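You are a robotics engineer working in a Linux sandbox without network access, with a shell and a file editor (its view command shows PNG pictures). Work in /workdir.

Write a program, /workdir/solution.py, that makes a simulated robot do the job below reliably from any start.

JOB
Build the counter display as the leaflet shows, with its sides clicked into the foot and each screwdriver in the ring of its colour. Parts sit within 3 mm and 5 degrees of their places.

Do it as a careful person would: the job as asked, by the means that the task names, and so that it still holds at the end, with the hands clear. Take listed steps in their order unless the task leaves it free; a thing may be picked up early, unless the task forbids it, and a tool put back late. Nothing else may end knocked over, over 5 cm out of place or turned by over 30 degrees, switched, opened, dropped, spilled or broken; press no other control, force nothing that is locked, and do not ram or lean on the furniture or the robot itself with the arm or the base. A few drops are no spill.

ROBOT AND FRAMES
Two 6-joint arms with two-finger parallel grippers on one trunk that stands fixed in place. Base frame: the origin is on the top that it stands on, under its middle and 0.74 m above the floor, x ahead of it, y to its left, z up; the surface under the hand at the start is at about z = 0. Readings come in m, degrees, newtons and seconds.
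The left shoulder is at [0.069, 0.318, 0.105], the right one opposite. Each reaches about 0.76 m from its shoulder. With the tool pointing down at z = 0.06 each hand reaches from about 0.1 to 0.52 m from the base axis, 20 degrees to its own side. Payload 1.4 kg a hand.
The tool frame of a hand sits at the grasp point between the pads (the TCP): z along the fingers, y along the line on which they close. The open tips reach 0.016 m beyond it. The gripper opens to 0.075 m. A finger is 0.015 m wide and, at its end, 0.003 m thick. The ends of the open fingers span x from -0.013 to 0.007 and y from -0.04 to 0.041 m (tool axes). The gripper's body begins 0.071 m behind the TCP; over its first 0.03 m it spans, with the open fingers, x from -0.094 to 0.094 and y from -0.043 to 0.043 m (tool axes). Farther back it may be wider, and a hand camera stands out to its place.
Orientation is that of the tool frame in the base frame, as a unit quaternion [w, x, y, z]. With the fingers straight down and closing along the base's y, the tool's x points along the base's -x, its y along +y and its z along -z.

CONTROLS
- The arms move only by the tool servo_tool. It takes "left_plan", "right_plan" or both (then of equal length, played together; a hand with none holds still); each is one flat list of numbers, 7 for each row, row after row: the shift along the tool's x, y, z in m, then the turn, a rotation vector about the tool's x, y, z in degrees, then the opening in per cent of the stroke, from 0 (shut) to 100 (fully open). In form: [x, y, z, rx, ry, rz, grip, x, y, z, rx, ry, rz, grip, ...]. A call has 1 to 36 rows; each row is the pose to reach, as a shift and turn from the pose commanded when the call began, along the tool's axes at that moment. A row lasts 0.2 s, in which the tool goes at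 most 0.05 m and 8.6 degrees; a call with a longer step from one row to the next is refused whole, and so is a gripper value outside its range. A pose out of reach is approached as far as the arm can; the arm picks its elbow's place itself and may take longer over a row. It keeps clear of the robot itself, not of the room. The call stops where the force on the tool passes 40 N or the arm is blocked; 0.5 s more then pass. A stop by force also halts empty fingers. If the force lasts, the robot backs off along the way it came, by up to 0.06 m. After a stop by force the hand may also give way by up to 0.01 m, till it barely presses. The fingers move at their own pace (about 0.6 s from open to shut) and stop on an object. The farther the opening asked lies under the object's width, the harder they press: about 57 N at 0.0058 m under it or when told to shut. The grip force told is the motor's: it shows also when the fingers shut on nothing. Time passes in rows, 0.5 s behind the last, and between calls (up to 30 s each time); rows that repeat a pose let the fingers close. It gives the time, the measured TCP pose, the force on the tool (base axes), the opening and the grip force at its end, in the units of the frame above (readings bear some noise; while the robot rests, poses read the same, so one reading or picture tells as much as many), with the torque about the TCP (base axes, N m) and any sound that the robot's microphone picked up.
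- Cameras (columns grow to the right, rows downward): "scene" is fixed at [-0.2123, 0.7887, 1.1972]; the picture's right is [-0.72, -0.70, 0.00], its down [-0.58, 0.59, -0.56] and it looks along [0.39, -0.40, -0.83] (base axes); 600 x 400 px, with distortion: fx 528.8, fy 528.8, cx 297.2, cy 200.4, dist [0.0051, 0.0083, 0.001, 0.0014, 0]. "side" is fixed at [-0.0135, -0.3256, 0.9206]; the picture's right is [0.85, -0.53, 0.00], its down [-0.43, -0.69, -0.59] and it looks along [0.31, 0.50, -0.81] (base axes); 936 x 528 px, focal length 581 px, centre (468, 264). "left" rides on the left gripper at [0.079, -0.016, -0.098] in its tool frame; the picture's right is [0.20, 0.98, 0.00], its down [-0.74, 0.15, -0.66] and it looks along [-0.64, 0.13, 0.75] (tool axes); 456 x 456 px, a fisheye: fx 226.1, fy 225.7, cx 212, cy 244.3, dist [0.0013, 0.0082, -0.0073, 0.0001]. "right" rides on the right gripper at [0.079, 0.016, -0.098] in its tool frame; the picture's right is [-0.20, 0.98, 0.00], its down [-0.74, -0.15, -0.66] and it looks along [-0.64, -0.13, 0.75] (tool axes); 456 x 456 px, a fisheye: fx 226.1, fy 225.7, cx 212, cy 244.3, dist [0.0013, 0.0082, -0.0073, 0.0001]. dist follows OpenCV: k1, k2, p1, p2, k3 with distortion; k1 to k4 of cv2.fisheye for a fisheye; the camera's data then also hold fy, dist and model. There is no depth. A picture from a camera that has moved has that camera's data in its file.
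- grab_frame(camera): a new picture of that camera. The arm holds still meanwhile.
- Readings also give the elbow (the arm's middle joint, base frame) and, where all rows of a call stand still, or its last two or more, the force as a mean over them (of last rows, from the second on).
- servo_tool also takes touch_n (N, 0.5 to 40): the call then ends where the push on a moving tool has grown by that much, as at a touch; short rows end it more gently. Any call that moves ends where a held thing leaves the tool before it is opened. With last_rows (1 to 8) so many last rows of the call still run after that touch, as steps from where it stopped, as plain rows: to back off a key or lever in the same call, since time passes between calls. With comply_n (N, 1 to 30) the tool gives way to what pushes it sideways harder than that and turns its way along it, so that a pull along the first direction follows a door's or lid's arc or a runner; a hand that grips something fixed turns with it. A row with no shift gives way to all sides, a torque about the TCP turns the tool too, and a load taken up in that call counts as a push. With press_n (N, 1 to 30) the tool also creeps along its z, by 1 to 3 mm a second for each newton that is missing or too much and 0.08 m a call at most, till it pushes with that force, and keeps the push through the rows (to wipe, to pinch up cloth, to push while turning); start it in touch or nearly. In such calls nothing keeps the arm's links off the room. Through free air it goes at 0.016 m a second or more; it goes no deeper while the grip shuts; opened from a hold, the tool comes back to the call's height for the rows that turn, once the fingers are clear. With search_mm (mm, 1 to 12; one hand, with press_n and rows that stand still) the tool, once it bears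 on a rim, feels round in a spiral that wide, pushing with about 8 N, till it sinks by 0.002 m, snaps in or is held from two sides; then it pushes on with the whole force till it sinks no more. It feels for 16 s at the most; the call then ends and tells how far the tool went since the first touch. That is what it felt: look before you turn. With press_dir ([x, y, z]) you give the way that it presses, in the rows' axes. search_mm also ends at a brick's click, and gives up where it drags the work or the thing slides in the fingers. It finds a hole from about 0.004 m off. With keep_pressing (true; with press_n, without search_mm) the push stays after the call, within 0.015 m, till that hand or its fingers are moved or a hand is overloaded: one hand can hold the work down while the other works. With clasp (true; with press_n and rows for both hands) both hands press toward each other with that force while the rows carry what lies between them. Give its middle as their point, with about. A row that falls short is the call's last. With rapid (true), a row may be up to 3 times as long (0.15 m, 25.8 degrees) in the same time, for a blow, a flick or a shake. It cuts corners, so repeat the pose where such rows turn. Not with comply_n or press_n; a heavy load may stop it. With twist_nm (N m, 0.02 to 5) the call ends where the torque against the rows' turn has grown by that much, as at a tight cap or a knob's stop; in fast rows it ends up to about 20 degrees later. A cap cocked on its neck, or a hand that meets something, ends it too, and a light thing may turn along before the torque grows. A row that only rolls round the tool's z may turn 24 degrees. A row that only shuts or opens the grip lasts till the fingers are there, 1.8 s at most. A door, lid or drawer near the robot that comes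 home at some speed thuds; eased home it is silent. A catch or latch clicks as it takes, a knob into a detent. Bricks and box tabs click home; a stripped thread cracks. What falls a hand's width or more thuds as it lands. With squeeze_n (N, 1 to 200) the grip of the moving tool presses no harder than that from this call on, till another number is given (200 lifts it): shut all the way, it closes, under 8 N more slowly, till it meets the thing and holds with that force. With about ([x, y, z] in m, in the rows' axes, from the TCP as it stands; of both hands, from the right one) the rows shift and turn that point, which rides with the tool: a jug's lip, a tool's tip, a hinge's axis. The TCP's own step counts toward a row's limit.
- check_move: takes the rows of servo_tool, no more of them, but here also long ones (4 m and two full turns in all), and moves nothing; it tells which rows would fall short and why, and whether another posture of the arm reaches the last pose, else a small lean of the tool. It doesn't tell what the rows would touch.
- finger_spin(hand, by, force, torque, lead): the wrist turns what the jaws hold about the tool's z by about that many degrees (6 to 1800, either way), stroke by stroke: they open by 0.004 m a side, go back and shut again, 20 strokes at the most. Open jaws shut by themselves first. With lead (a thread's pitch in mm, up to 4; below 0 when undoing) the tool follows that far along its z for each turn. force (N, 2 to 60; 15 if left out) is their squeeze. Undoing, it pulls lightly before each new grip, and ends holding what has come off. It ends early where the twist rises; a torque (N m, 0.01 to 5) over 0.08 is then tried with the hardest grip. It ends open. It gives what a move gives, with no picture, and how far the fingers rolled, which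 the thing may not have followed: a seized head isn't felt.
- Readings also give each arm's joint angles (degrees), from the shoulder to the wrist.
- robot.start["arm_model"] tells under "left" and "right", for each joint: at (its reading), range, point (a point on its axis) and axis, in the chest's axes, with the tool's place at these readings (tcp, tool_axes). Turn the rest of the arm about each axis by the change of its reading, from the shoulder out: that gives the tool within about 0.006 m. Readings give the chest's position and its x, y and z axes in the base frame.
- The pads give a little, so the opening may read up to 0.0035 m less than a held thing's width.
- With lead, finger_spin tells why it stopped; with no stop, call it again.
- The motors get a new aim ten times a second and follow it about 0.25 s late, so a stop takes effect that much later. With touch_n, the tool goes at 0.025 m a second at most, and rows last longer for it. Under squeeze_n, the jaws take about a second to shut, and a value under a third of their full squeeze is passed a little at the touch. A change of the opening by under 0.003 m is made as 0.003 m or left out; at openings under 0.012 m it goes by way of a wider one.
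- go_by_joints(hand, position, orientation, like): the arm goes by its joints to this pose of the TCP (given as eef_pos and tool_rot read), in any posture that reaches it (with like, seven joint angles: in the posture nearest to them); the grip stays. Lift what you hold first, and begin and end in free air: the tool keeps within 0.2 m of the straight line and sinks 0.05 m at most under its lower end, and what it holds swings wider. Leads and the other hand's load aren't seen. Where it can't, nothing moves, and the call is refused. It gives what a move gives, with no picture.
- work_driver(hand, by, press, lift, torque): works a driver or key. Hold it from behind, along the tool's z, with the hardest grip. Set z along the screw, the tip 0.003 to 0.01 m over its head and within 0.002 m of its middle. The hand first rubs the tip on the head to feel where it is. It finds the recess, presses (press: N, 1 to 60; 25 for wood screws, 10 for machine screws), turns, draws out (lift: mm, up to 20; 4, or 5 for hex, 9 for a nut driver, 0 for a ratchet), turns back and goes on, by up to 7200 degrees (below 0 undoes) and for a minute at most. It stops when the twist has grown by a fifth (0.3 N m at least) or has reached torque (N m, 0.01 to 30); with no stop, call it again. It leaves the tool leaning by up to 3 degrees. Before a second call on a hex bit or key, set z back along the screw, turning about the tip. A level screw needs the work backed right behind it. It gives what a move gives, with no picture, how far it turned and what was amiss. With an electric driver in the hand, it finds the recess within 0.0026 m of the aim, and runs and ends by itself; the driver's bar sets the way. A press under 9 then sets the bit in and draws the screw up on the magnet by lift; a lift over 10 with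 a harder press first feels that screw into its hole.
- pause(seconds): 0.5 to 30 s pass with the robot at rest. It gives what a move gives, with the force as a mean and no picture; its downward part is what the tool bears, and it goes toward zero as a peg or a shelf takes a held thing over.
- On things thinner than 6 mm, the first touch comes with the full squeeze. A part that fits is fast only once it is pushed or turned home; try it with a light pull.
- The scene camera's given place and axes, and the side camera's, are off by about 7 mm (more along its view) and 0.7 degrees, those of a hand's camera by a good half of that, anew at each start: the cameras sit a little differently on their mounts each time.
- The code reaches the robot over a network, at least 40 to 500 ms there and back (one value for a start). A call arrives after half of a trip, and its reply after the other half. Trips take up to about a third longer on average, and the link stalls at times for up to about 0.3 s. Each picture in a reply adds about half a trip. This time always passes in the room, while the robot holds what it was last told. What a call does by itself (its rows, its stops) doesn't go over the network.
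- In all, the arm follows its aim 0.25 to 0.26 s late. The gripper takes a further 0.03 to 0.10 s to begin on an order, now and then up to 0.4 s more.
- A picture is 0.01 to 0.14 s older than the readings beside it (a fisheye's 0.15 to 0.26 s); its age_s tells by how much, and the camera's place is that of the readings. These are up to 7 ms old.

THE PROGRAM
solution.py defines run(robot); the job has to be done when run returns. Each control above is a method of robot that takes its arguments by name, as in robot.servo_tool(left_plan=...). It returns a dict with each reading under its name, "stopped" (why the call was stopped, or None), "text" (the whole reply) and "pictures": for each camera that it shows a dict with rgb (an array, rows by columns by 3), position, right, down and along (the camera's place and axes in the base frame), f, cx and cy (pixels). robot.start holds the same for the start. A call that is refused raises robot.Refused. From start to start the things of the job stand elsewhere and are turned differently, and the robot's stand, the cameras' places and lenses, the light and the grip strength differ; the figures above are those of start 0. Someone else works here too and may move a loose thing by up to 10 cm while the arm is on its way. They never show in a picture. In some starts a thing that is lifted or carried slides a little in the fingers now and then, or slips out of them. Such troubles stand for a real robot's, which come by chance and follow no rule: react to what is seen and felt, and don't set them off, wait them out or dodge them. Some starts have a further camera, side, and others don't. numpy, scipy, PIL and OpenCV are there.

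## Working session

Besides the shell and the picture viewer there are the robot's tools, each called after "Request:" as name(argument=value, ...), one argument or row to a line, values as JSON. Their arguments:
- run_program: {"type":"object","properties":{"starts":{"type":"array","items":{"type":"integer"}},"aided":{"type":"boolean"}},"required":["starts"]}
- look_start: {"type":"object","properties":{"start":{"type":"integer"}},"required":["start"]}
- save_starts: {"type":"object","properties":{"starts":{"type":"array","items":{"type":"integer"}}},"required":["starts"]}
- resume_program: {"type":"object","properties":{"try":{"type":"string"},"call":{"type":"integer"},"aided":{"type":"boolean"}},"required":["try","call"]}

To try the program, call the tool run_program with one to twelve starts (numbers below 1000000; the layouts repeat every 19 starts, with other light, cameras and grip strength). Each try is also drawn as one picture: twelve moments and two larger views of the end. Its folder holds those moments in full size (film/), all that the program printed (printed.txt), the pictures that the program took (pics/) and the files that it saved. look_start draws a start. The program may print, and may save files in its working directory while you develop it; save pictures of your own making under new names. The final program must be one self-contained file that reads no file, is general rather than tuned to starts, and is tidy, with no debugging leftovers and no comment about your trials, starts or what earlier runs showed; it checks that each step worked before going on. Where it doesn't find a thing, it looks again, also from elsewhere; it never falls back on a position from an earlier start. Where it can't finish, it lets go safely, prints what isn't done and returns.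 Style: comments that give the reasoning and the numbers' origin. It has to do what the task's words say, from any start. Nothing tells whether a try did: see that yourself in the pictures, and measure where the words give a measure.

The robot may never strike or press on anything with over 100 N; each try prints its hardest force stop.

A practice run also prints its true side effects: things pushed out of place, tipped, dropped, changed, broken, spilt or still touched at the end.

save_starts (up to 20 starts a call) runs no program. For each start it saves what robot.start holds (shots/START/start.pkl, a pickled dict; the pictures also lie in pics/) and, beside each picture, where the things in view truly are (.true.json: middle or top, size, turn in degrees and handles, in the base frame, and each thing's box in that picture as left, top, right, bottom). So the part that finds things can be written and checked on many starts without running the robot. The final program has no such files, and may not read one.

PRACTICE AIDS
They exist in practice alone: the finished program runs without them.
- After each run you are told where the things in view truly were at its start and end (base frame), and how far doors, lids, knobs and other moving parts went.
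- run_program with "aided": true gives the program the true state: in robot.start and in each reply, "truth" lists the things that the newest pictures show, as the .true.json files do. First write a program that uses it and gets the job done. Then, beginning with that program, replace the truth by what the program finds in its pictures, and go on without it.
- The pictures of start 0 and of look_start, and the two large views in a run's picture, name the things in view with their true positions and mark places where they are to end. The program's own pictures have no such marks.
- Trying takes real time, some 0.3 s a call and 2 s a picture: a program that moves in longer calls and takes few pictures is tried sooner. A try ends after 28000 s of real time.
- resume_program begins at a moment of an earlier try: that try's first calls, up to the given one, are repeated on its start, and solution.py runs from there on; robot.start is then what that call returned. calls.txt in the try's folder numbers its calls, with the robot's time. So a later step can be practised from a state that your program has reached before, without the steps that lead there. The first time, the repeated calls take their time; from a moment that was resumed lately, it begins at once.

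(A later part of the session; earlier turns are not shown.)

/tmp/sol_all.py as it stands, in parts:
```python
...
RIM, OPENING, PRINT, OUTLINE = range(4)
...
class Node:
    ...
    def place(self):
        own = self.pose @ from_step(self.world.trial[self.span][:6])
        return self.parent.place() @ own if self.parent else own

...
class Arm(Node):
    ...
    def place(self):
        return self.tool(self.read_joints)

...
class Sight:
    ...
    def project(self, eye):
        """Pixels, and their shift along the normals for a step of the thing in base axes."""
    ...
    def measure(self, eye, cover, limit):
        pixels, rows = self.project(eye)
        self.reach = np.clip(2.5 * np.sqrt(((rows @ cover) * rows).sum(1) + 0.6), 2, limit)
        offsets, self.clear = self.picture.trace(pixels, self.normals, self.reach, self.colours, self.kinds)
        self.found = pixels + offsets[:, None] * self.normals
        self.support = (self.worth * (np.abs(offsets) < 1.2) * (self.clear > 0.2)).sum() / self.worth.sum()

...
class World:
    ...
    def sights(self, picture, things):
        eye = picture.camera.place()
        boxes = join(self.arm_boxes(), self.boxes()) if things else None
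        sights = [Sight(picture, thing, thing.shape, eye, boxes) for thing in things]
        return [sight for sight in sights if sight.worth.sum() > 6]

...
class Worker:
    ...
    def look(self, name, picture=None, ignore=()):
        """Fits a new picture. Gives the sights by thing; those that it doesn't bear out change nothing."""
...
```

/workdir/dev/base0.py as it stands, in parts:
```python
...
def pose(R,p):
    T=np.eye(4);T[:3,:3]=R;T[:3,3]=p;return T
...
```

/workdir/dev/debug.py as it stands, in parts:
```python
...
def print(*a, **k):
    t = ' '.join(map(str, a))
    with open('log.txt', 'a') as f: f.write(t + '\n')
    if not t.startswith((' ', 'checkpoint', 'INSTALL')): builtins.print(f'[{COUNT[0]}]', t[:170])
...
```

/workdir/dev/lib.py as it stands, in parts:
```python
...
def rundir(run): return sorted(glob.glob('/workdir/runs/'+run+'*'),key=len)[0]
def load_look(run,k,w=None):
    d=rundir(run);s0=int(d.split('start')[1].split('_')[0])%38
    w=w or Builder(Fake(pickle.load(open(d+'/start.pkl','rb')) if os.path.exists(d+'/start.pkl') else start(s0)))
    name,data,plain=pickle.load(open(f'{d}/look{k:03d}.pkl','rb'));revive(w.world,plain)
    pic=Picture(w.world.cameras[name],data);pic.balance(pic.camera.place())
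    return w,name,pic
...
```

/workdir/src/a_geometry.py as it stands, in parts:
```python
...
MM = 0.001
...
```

```bash
cd /workdir && cat > dev/t124.py <<'P'
# scan the sign's y in all looks after it was placed
exec(open('/workdir/dev/lib.py').read())
run=sys.argv[1];d=rundir(run);L=open(d+'/log.txt').read().split('\n')
i=max(n for n,l in enumerate(L) if l.startswith(' DONE sign'));w=None
ks=[];tag='sign'
for l in L[i-3:]:
    if l.startswith('INSTALL') or l.startswith(' REVIEW'): tag=l.split()[-1] if 'REV' in l else l.split()[1]
    if l.startswith('  look') and 'sign:' in l: ks.append((int(l.split()[1]),tag,l.split('sign:')[1].split()[0]))
for k,tag,sup in ks:
    w,name,pic=load_look(run,k,w);W=w.world;w.look(name,pic,ignore=[]);sign=W.things['sign'];p0=sign.pose.copy();out=[]
    ys=np.arange(-10,10.1,1);n=0
    for y in ys:
        sign.pose=p0.copy();sign.pose[1,3]=y*MM
        S=W.sights(pic,[sign])
        if not S: out.append(0);continue
        s=S[0];s.measure(pic.camera.place(),np.zeros((6,6)),2)
        end=np.abs(s.points[:,1])>.1295
        px,_=s.project(pic.camera.place());off=((s.found-px)*s.normals).sum(1)
        out.append((s.worth*end*(s.clear>.2)*np.exp(-off**2)).sum());n=(s.worth*end).sum()
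    print(k,name,tag,sup,'ends',round(n),'best y',ys[np.argmax(out)],round(max(out),1),'at 0:',round(out[10],1))
P
python3 dev/t124.py 066_start141; sed -n '/^def sign_shape/,/^def /p' src/b_shapes.py
```

```text
104 left sign 0.99/151 ends 63 best y 0.0 61.6 at 0: 61.6
115 left yellow 0.78/124 ends 25 best y 2.0 27.4 at 0: 21.9
116 right yellow 0.86/131 ends 79 best y -5.0 65.0 at 0: 36.0
117 left yellow 0.92/94 ends 26 best y -5.0 33.4 at 0: 12.8
118 right yellow 0.86/122 ends 79 best y -5.0 62.4 at 0: 32.0
119 left yellow 0.90/99 ends 26 best y -5.0 32.4 at 0: 16.1
120 right yellow 0.84/119 ends 75 best y -5.0 59.8 at 0: 27.9
121 left yellow 0.78/91 ends 21 best y -5.0 28.5 at 0: 11.4
122 right yellow 0.87/113 ends 61 best y -5.0 49.7 at 0: 17.9
129 left blue 0.80/73 ends 20 best y -2.0 13.7 at 0: 9.0
130 right blue 0.68/133 ends 82 best y 0.0 44.1 at 0: 44.1
131 left blue 0.77/107 ends 31 best y -5.0 21.4 at 0: 5.5
132 right blue 0.65/128 ends 80 best y -6.0 44.9 at 0: 44.5
133 left blue 0.75/114 ends 32 best y -5.0 20.1 at 0: 6.3
134 right blue 0.64/122 ends 77 best y -6.0 46.3 at 0: 41.6
135 left blue 0.70/142 ends 28 best y -5.0 32.2 at 0: 11.0
136 right blue 0.68/129 ends 75 best y -6.0 51.8 at 0: 44.5
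137 left red 0.15/13 ends 18 best y -6.0 6.8 at 0: 0.7
138 left red 0.14/14 ends 18 best y -6.0 6.9 at 0: 0.7
143 left red 0.77/85 ends 23 best y -6.0 15.0 at 0: 9.6
144 right red 0.82/85 ends 50 best y -6.0 35.5 at 0: 7.7
145 left red 0.72/98 ends 28 best y -6.0 19.4 at 0: 7.2
146 right red 0.80/78 ends 44 best y -6.0 30.7 at 0: 7.4
147 left red 0.71/105 ends 30 best y -6.0 22.8 at 0: 7.7
148 right red 0.82/76 ends 41 best y -6.0 30.2 at 0: 6.6
149 left red 0.54/148 ends 51 best y -5.0 33.4 at 0: 4.9
150 right red 0.89/82 ends 43 best y -6.0 32.3 at 0: 7.0
164 left orange 0.51/88 ends 51 best y -5.0 39.7 at 0: 1.2
165 right orange 0.67/74 ends 46 best y 1.0 35.6 at 0: 7.1
166 left orange 0.48/70 ends 51 best y -5.0 33.8 at 0: 0.5
167 right orange 0.66/83 ends 49 best y -6.0 39.6 at 0: 9.4
168 left orange 0.44/64 ends 49 best y -5.0 32.0 at 0: 0.0
169 right orange 0.62/87 ends 50 best y -6.0 41.2 at 0: 10.3
170 left orange 0.58/96 ends 44 best y -5.0 49.6 at 0: 12.8
171 right orange 0.62/87 ends 51 best y -6.0 43.7 at 0: 9.9
188 left green 0.52/92 ends 48 best y -5.0 50.6 at 0: 18.6
189 right green 0.91/46 ends 5 best y -2.0 4.1 at 0: 2.2
190 left green 0.53/71 ends 40 best y -5.0 41.3 at 0: 16.6
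191 right green 0.90/45 ends 5 best y -2.0 3.7 at 0: 2.2
192 left green 0.53/58 ends 35 best y -5.0 37.4 at 0: 15.4
193 right green 0.90/45 ends 5 best y -2.0 3.7 at 0: 2.1
194 left green 0.64/54 ends 21 best y -5.0 20.2 at 0: 14.9
195 right green 0.90/43 ends 5 best y -2.0 3.6 at 0: 2.0
196 right REVIEW 0.73/94 ends 46 best y 1.0 26.9 at 0: 22.5
197 left REVIEW 0.58/76 ends 29 best y -5.0 25.3 at 0: 0.0
def sign_shape():
    """The origin lies at the middle of the lower edge. Both faces bear the same print."""
    shape = board(2.5, 130, 110, PURPLE, 5)
    shape.flat, shape.stances = True, [(shift(z=5 * MM), spread(0.7, (0.3, 2.5, 0)))]
    shape.probe(0, np.linspace(-118, 118, 7), [22, 98], PURPLE)
    shape.probe(0, [-118, 118], [47, 72], PURPLE)
    shape.probe(0, np.linspace(-118, 118, 7), 120, PURPLE, -1)
    shape.probe(0, [-140, 140], [30, 60, 95], PURPLE, -1)
    return shape


def rest_shape():
```

View /workdir/runs/066_start141/film.png

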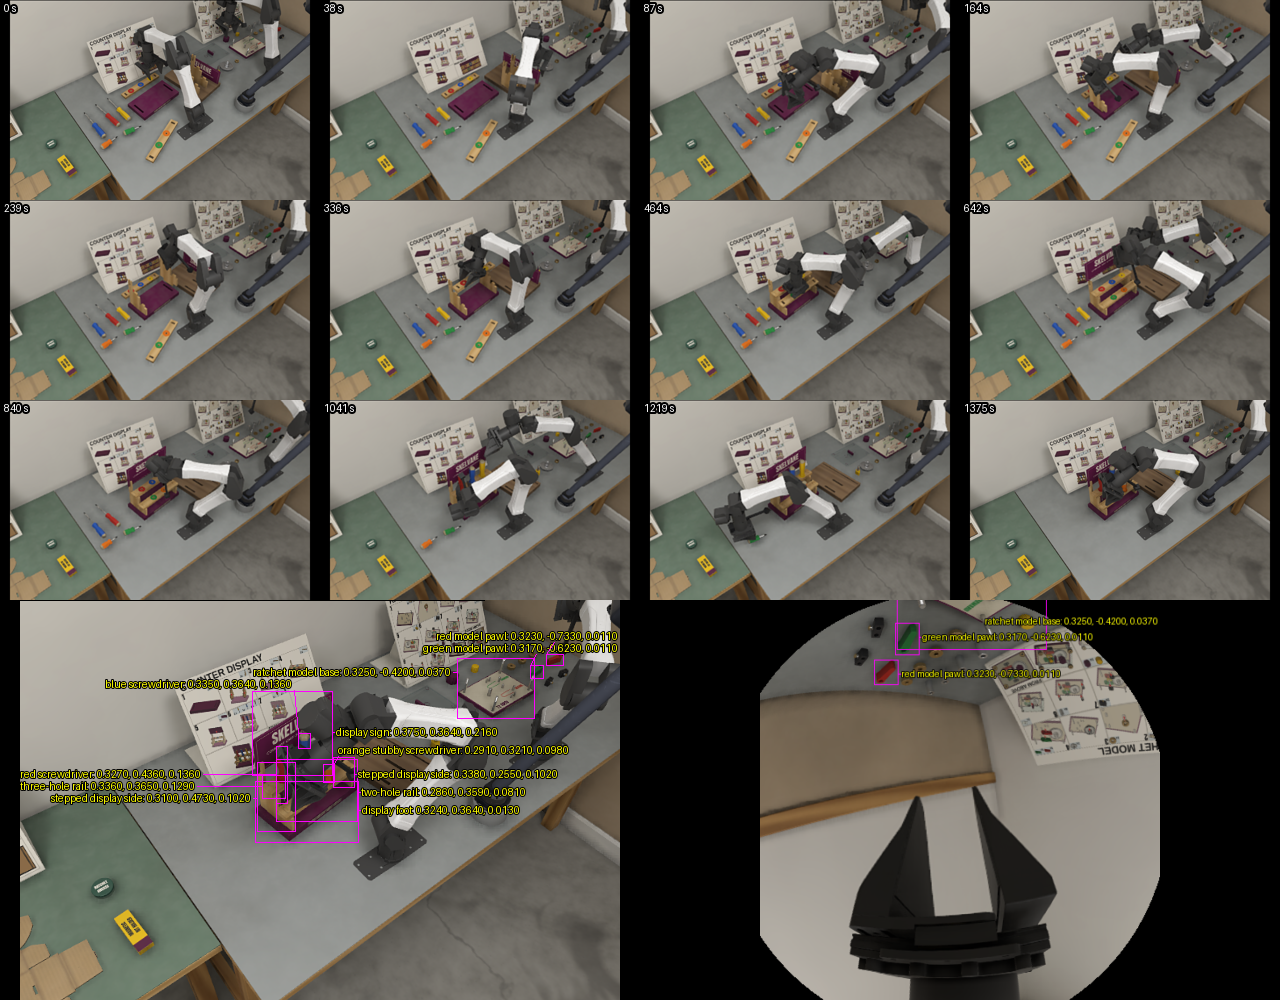

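```bash
cd /workdir && cat > dev/t125.py <<'P'
# the sign's y by scan: right after release, at the first driver, at the end
exec(open('/workdir/dev/lib.py').read())
part=int(sys.argv[1])
runs=[os.path.basename(d) for d in sorted(glob.glob('/workdir/runs/0*')) if os.path.basename(d)[:3] in sys.argv[2:] and os.path.exists(d+'/green.ck')]
for run in runs[part::2]:
    d=rundir(run);L=open(d+'/log.txt').read().split('\n')
    i=max(n for n,l in enumerate(L) if l.startswith(' DONE sign'));w=None;groups={};tag='sign'
    for l in L[i-3:]:
        if l.startswith('INSTALL'): tag=l.split()[1]
        if l.startswith('  look') and 'sign:' in l: groups.setdefault(tag,[]).append((int(l.split('sign:')[1].split()[0].split('/')[1]),int(l.split()[1])))
    res=[];ys=np.arange(-9,9.1,1)
    for tag in ('sign','yellow','blue','red','green'):
        tot=np.zeros(len(ys))
        for _,k in sorted(groups.get(tag,[]))[::-1][:3]:
            w,name,pic=load_look(run,k,w);W=w.world;sign=W.things['sign'];w.look(name,pic);p0=sign.pose.copy()
            sign.pose[1,3]=0;s=W.sights(pic,[sign])
            if not s: continue
            s=s[0];end=np.abs(s.points[:,1])>.1295
            for j,y in enumerate(ys):
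                sign.pose=p0.copy();sign.pose[1,3]=y*MM
                s.measure(pic.camera.place(),np.zeros((6,6)),2)
                px,_=s.project(pic.camera.place());off=((s.found-px)*s.normals).sum(1)
                tot[j]+=(s.worth*end*(s.clear>.2)*(s.kinds==OUTLINE)*np.exp(-off**2)).sum()
        res.append(f'{tag}:{ys[tot.argmax()]:+.0f}({tot.max():.0f})')
    print(run,L[i].split()[3:5],*res,flush=True)
P
(python3 dev/t125.py 0 056 059 060 066 067 > /tmp/o0 & python3 dev/t125.py 1 056 059 060 066 067 > /tmp/o1; wait; cat /tmp/o0 /tmp/o1 | sort)
```

```text
056_start114 ['-0.4', '0.'] sign:+0(48) yellow:+0(76) blue:+0(119) red:+0(84) green:+0(107)
056_start115 ['-0.5', '0.'] sign:-1(49) yellow:+0(79) blue:+0(112) red:+0(108) green:+0(102)
056_start116 ['-0.', '0.'] sign:+0(59) yellow:+0(71) blue:+0(102) red:+0(104) green:+0(78)
056_start117 ['-2.', '-0.'] sign:-2(61) yellow:-2(84) blue:-2(129) red:-2(127) green:-2(129)
056_start118 ['-0.', '0.'] sign:+0(60) yellow:+0(81) blue:+0(121) red:+0(112) green:+0(134)
056_start119 ['0.', '-0.2'] sign:+0(39) yellow:+0(76) blue:+0(124) red:+0(49) green:+0(68)
056_start120 ['-0.6', '0.'] sign:-1(58) yellow:-1(84) blue:-1(93) red:-1(88) green:-1(96)
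056_start121 ['0.3', '0.'] sign:+0(48) yellow:+1(90) blue:+0(112) red:+0(82) green:+1(75)
056_start122 ['-1.4', '0.'] sign:-1(50) yellow:-1(107) blue:-1(114) red:-1(96) green:+1(93)
056_start123 ['-0.5', '0.'] sign:-1(37) yellow:-1(126) blue:+0(96) red:-1(94) green:-8(82)
056_start124 ['0.7', '0.'] sign:+1(40) yellow:+1(107) blue:+1(151) red:+1(153) green:+1(93)
059_start126 ['0.3', '-0.'] sign:+0(60) yellow:+0(95) blue:+0(115) red:+0(93) green:+0(54)
059_start127 ['-0.5', '0.'] sign:-1(56) yellow:-1(72) blue:+0(67) red:+0(65) green:+0(99)
059_start128 ['0.3', '0.'] sign:+0(55) yellow:+0(87) blue:+0(148) red:+0(86) green:+0(103)
059_start129 ['0.', '-0.8'] sign:-1(57) yellow:-1(89) blue:-1(88) red:-1(95) green:-1(88)
059_start130 ['0.4', '0.'] sign:+0(54) yellow:+1(109) blue:+1(98) red:+1(96) green:+0(130)
059_start131 ['0.', '-0.'] sign:+0(57) yellow:+0(98) blue:+0(161) red:+0(101) green:+0(118)
059_start133 ['-1.', '0.'] sign:-1(52) yellow:-1(87) blue:-1(122) red:-1(121) green:-1(102)
059_start134 ['-0.5', '-0.'] sign:-1(49) yellow:+0(91) blue:+0(123) red:+0(113) green:+0(99)
059_start135 ['0.', '-0.4'] sign:+0(53) yellow:-1(76) blue:-1(101) red:-1(82) green:-1(81)
059_start136 ['0.5', '0.'] sign:+0(51) yellow:+0(80) blue:+0(132) red:+1(134) green:+1(108)
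059_start137 ['-0.7', '-0.'] sign:-1(52) yellow:-1(103) blue:-1(98) red:-1(92) green:-1(76)
059_start138 ['0.2', '0.'] sign:+0(37) yellow:+0(93) blue:+0(148) red:+0(73) green:+0(98)
060_start139 ['-0.6', '0.'] sign:-6(30) yellow:-1(100) blue:-1(98) red:-1(98) green:-1(84)
060_start140 ['0.3', '0.'] sign:+0(37) yellow:+0(132) blue:+0(117) red:+0(118) green:+1(65)
060_start142 ['0.', '-0.3'] sign:+0(54) yellow:+0(128) blue:+0(111) red:+0(127) green:+0(94)
060_start143 ['0.2', '0.'] sign:+0(57) yellow:+0(87) blue:+0(154) red:+0(100) green:+1(80)
060_start145 ['-1.1', '0.'] sign:-1(54) yellow:-2(79) blue:-2(109) red:-2(108) green:-2(54)
060_start146 ['0.', '-1.2'] sign:-1(50) yellow:-1(84) blue:-1(75) red:-1(114) green:-1(73)
060_start147 ['0.', '-0.'] sign:+0(44) yellow:+0(88) blue:+0(120) red:+0(97) green:+0(121)
060_start148 ['-0.3', '0.'] sign:+0(53) yellow:+0(115) blue:+0(95) red:+0(85) green:-5(71)
060_start149 ['0.', '-0.9'] sign:-1(58) yellow:-1(112) blue:-1(97) red:-1(97) green:-1(142)
060_start156 ['-0.2', '0.'] sign:+0(33) yellow:+0(73) blue:+0(91) red:+0(89) green:+0(92)
066_start141 ['-0.2', '0.'] sign:+0(62) yellow:-5(105) blue:-5(94) red:-6(73) green:-5(97)
067_start150 ['0.7', '0.'] sign:+1(53) yellow:+1(82) blue:+1(131) red:+1(109) green:+1(126)
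067_start151 ['0.', '-0.6'] sign:-1(41) yellow:-1(141) blue:-1(170) red:-1(93) green:-8(74)
067_start152 ['-0.7', '-0.'] sign:-1(57) yellow:-1(146) blue:-1(116) red:-1(111) green:-1(108)
067_start154 ['-0.9', '0.'] sign:-1(60) yellow:-1(103) blue:-1(49) red:-1(86) green:-1(79)
067_start155 ['0.', '-0.3'] sign:+0(57) yellow:-1(86) blue:-1(118) red:+0(89) green:+0(96)
067_start157 ['-0.', '0.'] sign:+0(56) yellow:+0(91) blue:+0(110) red:+0(143) green:+0(96)
067_start158 ['-1.3', '0.'] sign:-1(49) yellow:-2(80) blue:-2(95) red:-1(106) green:-1(106)
067_start159 ['-0.6', '-0.'] sign:-1(35) yellow:+0(136) blue:+0(111) red:+0(124) green:+0(84)
067_start160 ['0.1', '0.'] sign:+0(51) yellow:+0(79) blue:+0(93) red:+0(92) green:+0(106)
067_start161 ['0.6', '0.'] sign:+1(31) yellow:+1(136) blue:+1(110) red:+1(114) green:+1(85)
067_start162 ['0.', '-0.3'] sign:+0(48) yellow:+0(88) blue:+0(136) red:+0(101) green:+0(101)
```

```bash
cd /workdir && grep -n "PICK sign\|MEET" runs/066_start141/log.txt | cut -c1-170; awk '$1>=288 && $1<=322' runs/066_start141/glide.txt | awk '{printf "%d %s way %d miss %s %s %s | q0 %d %d %d %d %d %d | end %d %d %d %d %d %d | F %s %s %s | off %s %s\n",$1,$2,$3,$6,$7,$8,$9,$10,$11,$12,$13,$14,$27,$28,$29,$30,$31,$32,$33,$34,$35,$36,$37}'; sed -n '/DONE sign/,/look 116/p' runs/066_start141/log.txt | cut -c1-200
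```

```text
190: PICK sign left at [  0. -10.  98.] z [ 0.   -0.34 -0.94] x [-0.    0.94 -0.34]
199: MEET [-15.  -9.  99.  43.  20. -78.] at [  0. 110.  58.] z [ 0.   -0.98  0.17] x [ 0.   -0.17 -0.98]
291 1.00 way 59 miss -0.24 1.70 8.97 | q0 47 48 69 -42 -49 13 | end 41 42 84 -55 -54 17 | F 2.40 3.60 0.50 | off 5.67 0.29
292 1.00 way 9 miss -2.67 -0.75 -0.25 | q0 41 42 84 -55 -54 17 | end 42 41 86 -53 -54 16 | F 1.90 1.70 -0.30 | off 5.50 0.35
295 1.00 way 951 miss 0.81 0.29 0.04 | q0 42 41 86 -53 -54 16 | end -44 -35 105 54 0 0 | F 1.00 0.30 2.20 | off 0.86 0.25
297 0.00 way 390 miss -0.06 1.47 4.04 | q0 27 -43 114 43 28 19 | end 42 16 98 49 2 38 | F -0.60 -0.70 0.80 | off 4.42 0.83
299 0.00 way 5 miss -0.33 -0.17 -1.12 | q0 42 16 98 49 2 38 | end 42 16 99 48 2 40 | F 0.70 3.60 2.00 | off 2.27 0.48
301 0.00 way 34 miss -0.47 -0.28 -0.59 | q0 42 16 99 48 2 40 | end 42 19 103 41 3 40 | F -0.20 -0.20 0.40 | off 2.09 0.42
303 0.00 way 1 miss 0.24 0.12 -0.57 | q0 42 19 103 41 3 40 | end 42 19 103 41 3 39 | F 1.30 0.10 0.50 | off 1.62 0.34
305 0.00 way 29 miss -0.49 -1.30 -8.15 | q0 42 19 103 41 3 39 | end 42 18 99 47 3 39 | F -0.20 0.40 -1.70 | off 6.82 0.76
306 0.00 way 8 miss -0.37 0.06 0.73 | q0 42 18 99 47 3 39 | end 42 17 98 48 3 39 | F 0.90 -0.60 -0.60 | off 6.17 0.72
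308 0.00 way 357 miss 3.45 2.21 -0.77 | q0 42 17 98 48 3 39 | end 91 -8 127 55 8 100 | F 0.20 0.90 -0.20 | off 4.29 0.51
310 0.00 way 21 miss -0.53 -1.02 2.60 | q0 91 -8 127 55 8 100 | end 91 -8 131 50 8 100 | F 0.50 0.50 -0.60 | off 2.78 0.86
311 0.00 way 2 miss -0.19 -1.46 -2.51 | q0 91 -8 131 50 8 100 | end 91 -8 133 48 8 100 | F -0.80 0.80 -1.80 | off 3.01 0.74
314 0.00 way 37 miss 0.19 0.77 -0.86 | q0 91 -8 133 47 7 99 | end 92 -10 128 55 7 100 | F 1.00 0.50 -1.00 | off 3.32 0.37
318 0.00 way 541 miss 1.11 0.44 -0.81 | q0 92 -10 127 55 7 100 | end 122 5 108 72 14 -46 | F 0.80 0.00 -0.80 | off 1.45 0.87
320 0.00 way 49 miss -1.18 -1.31 1.09 | q0 122 5 108 72 14 -46 | end 120 5 119 60 15 -50 | F -0.40 0.00 -0.50 | off 1.13 0.46
322 0.00 way 35 miss -0.67 1.70 0.03 | q0 120 5 119 60 15 -50 | end 117 7 124 51 15 -53 | F -0.40 -0.60 1.00 | off 1.37 0.26
 DONE sign [-0.  -0.2  0.  -0.  -0.2  0. ] rot [-0. -0.  0.]
checkpoint sign call 293 time 682.0
INSTALL yellow driver t 682.0 call 293
 PICK yellow driver left at [ 6.  0. 56.] z [-0.98  0.   -0.17] x [-0.17  0.    0.98]
  look 105 left c298 t705 [-0.2  0.9 -0.3 -0.1  0.3 -0.4] foot:0.62/99 first:0.88/68 three:0.57/14 two:0.83/48 yellow:0.96/87 blue:0.92/71 red:0.98/43 orange:0.83/40 green:0.82/75
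  look 106 left c300 t708 [ 0.2 -0.3 -0.1 -0.  -0.  -0.1] foot:0.63/95 first:0.91/54 three:0.90/10 two:0.85/47 yellow:0.95/87 blue:0.90/72 red:1.00/42 orange:0.83/41 green:0.75/76
  look 107 left c302 t711 [ 0.5 -0.5  0.1 -0.1 -0.1  0. ] foot:0.54/83 first:1.00/14 two:0.67/12 yellow:0.77/78 blue:0.91/74 red:0.92/38 orange:0.72/21 green:0.70/61
   clamp w 0.0277 [ 0.1  0.  -0.6  0.  -0.1  0. ]
  look 108 left c307 t719 [-0.5  0.   0.1 -0.1 -0.2  0. ] foot:0.54/96 first:0.96/48 three:0.88/8 two:0.86/35 yellow:0.76/66 blue:0.82/78 red:0.99/46 orange:0.78/32 green:0.81/75
     in hand w 0.0277 [-0.7  0.1 -0.2  0.  -0.4  0.1]
 LAY yellow driver [0.12 0.52 0.01]
  look 109 left c309 t730 [ 1.2 -0.7  0.6  0.2 -0.7 -0.4] foot:1.00/25 rest:0.97/14 second:0.95/19 two:0.86/10 yellow:0.75/67 orange:0.81/29 green:0.88/11
     in hand w 0.0277 [-0.7  0.2 -0.4  0.4 -0.9  0.1]
     bear () [-103.3  228.3  -23. ] rot [-10.2 -89.7 -11. ] F [-0.7 -0.6  2.3]
  look 110 left c315 t740 [ 0.5 -1.1  1.2 -0.2 -0.3 -0.2] foot:0.94/28 rest:0.97/12 second:1.00/21 two:0.87/11 yellow:0.91/88 orange:0.95/18 green:0.74/15
 PICK yellow driver left at [ 7.  0. 58.] z [-0.94  0.   -0.34] x [ 0.34 -0.   -0.94]
  look 111 left c319 t757 [ 0.1  0.1  0.5 -0.1  0.2  0.2] foot:0.82/34 yellow:0.90/111 green:0.77/36
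  look 112 left c321 t760 [ 0.1  1.2  1.1  0.1  0.1 -0.1] foot:0.30/6 yellow:0.81/125 green:0.89/9
  look 113 left c323 t764 [ 0.6  0.1  0.4 -0.  -0.  -0.1] yellow:0.59/128
   clamp w 0.0281 [-0.7  0.  -0.2  0.  -0.2  0. ]
  look 114 left c329 t773 [ 0.3 -0.4  0.3 -0.1  0.2  0.1] foot:0.69/18 yellow:0.69/112 green:0.81/26
     in hand w 0.0281 [-3.3 -0.3  1.3 -0.2 -1.3  0.8]
checkpoint yellow_above call 334 time 802.3
  look 115 left c335 t802 [-0.4  1.  -0.6  0.1  0.4  0.1] leaflet:0.29/39 rest:0.88/7 sign:0.78/124 second:0.82/48 three:1.00/8 yellow:0.68/111
  look 116 right c336 t802 [ 0.3  0.5 -0.4 -0.3  0.1 -0.1] leaflet:0.22/33 foot:0.59/14 sign:0.86/131 first:0.70/66 second:0.91/78 three:0.91/202 two:0.93/82 yellow:0.88/103 blue:0.77/16 red:0.73/14 o
```

```bash
cd /workdir; ls; wc -l src/*; cat dev/build.sh
```

```text
__pycache__
dev
pics
runs
shots
solution.py
src
src_bak_1700
start0
v
   193 src/a_geometry.py
   270 src/b_shapes.py
   689 src/c_vision.py
   140 src/d_planner.py
   221 src/e_robot.py
   338 src/f_grasps.py
   225 src/g_handling.py
   433 src/h_job.py
  2509 total
#!/bin/bash
# usage: build.sh [main.py]  -> solution.py with debug hooks; no argument: final
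cd /workdir
python3 - "$@" <<'P'
import glob,sys
s='\n\n'.join(open(f).read() for f in sorted(glob.glob('src/*.py')))
if len(sys.argv)>1: s+=open('dev/debug.py').read()+'\n'+open(sys.argv[1]).read()
exec(compile(s,'solution.py','exec'),{});open('solution.py','w').write(s)
P
```

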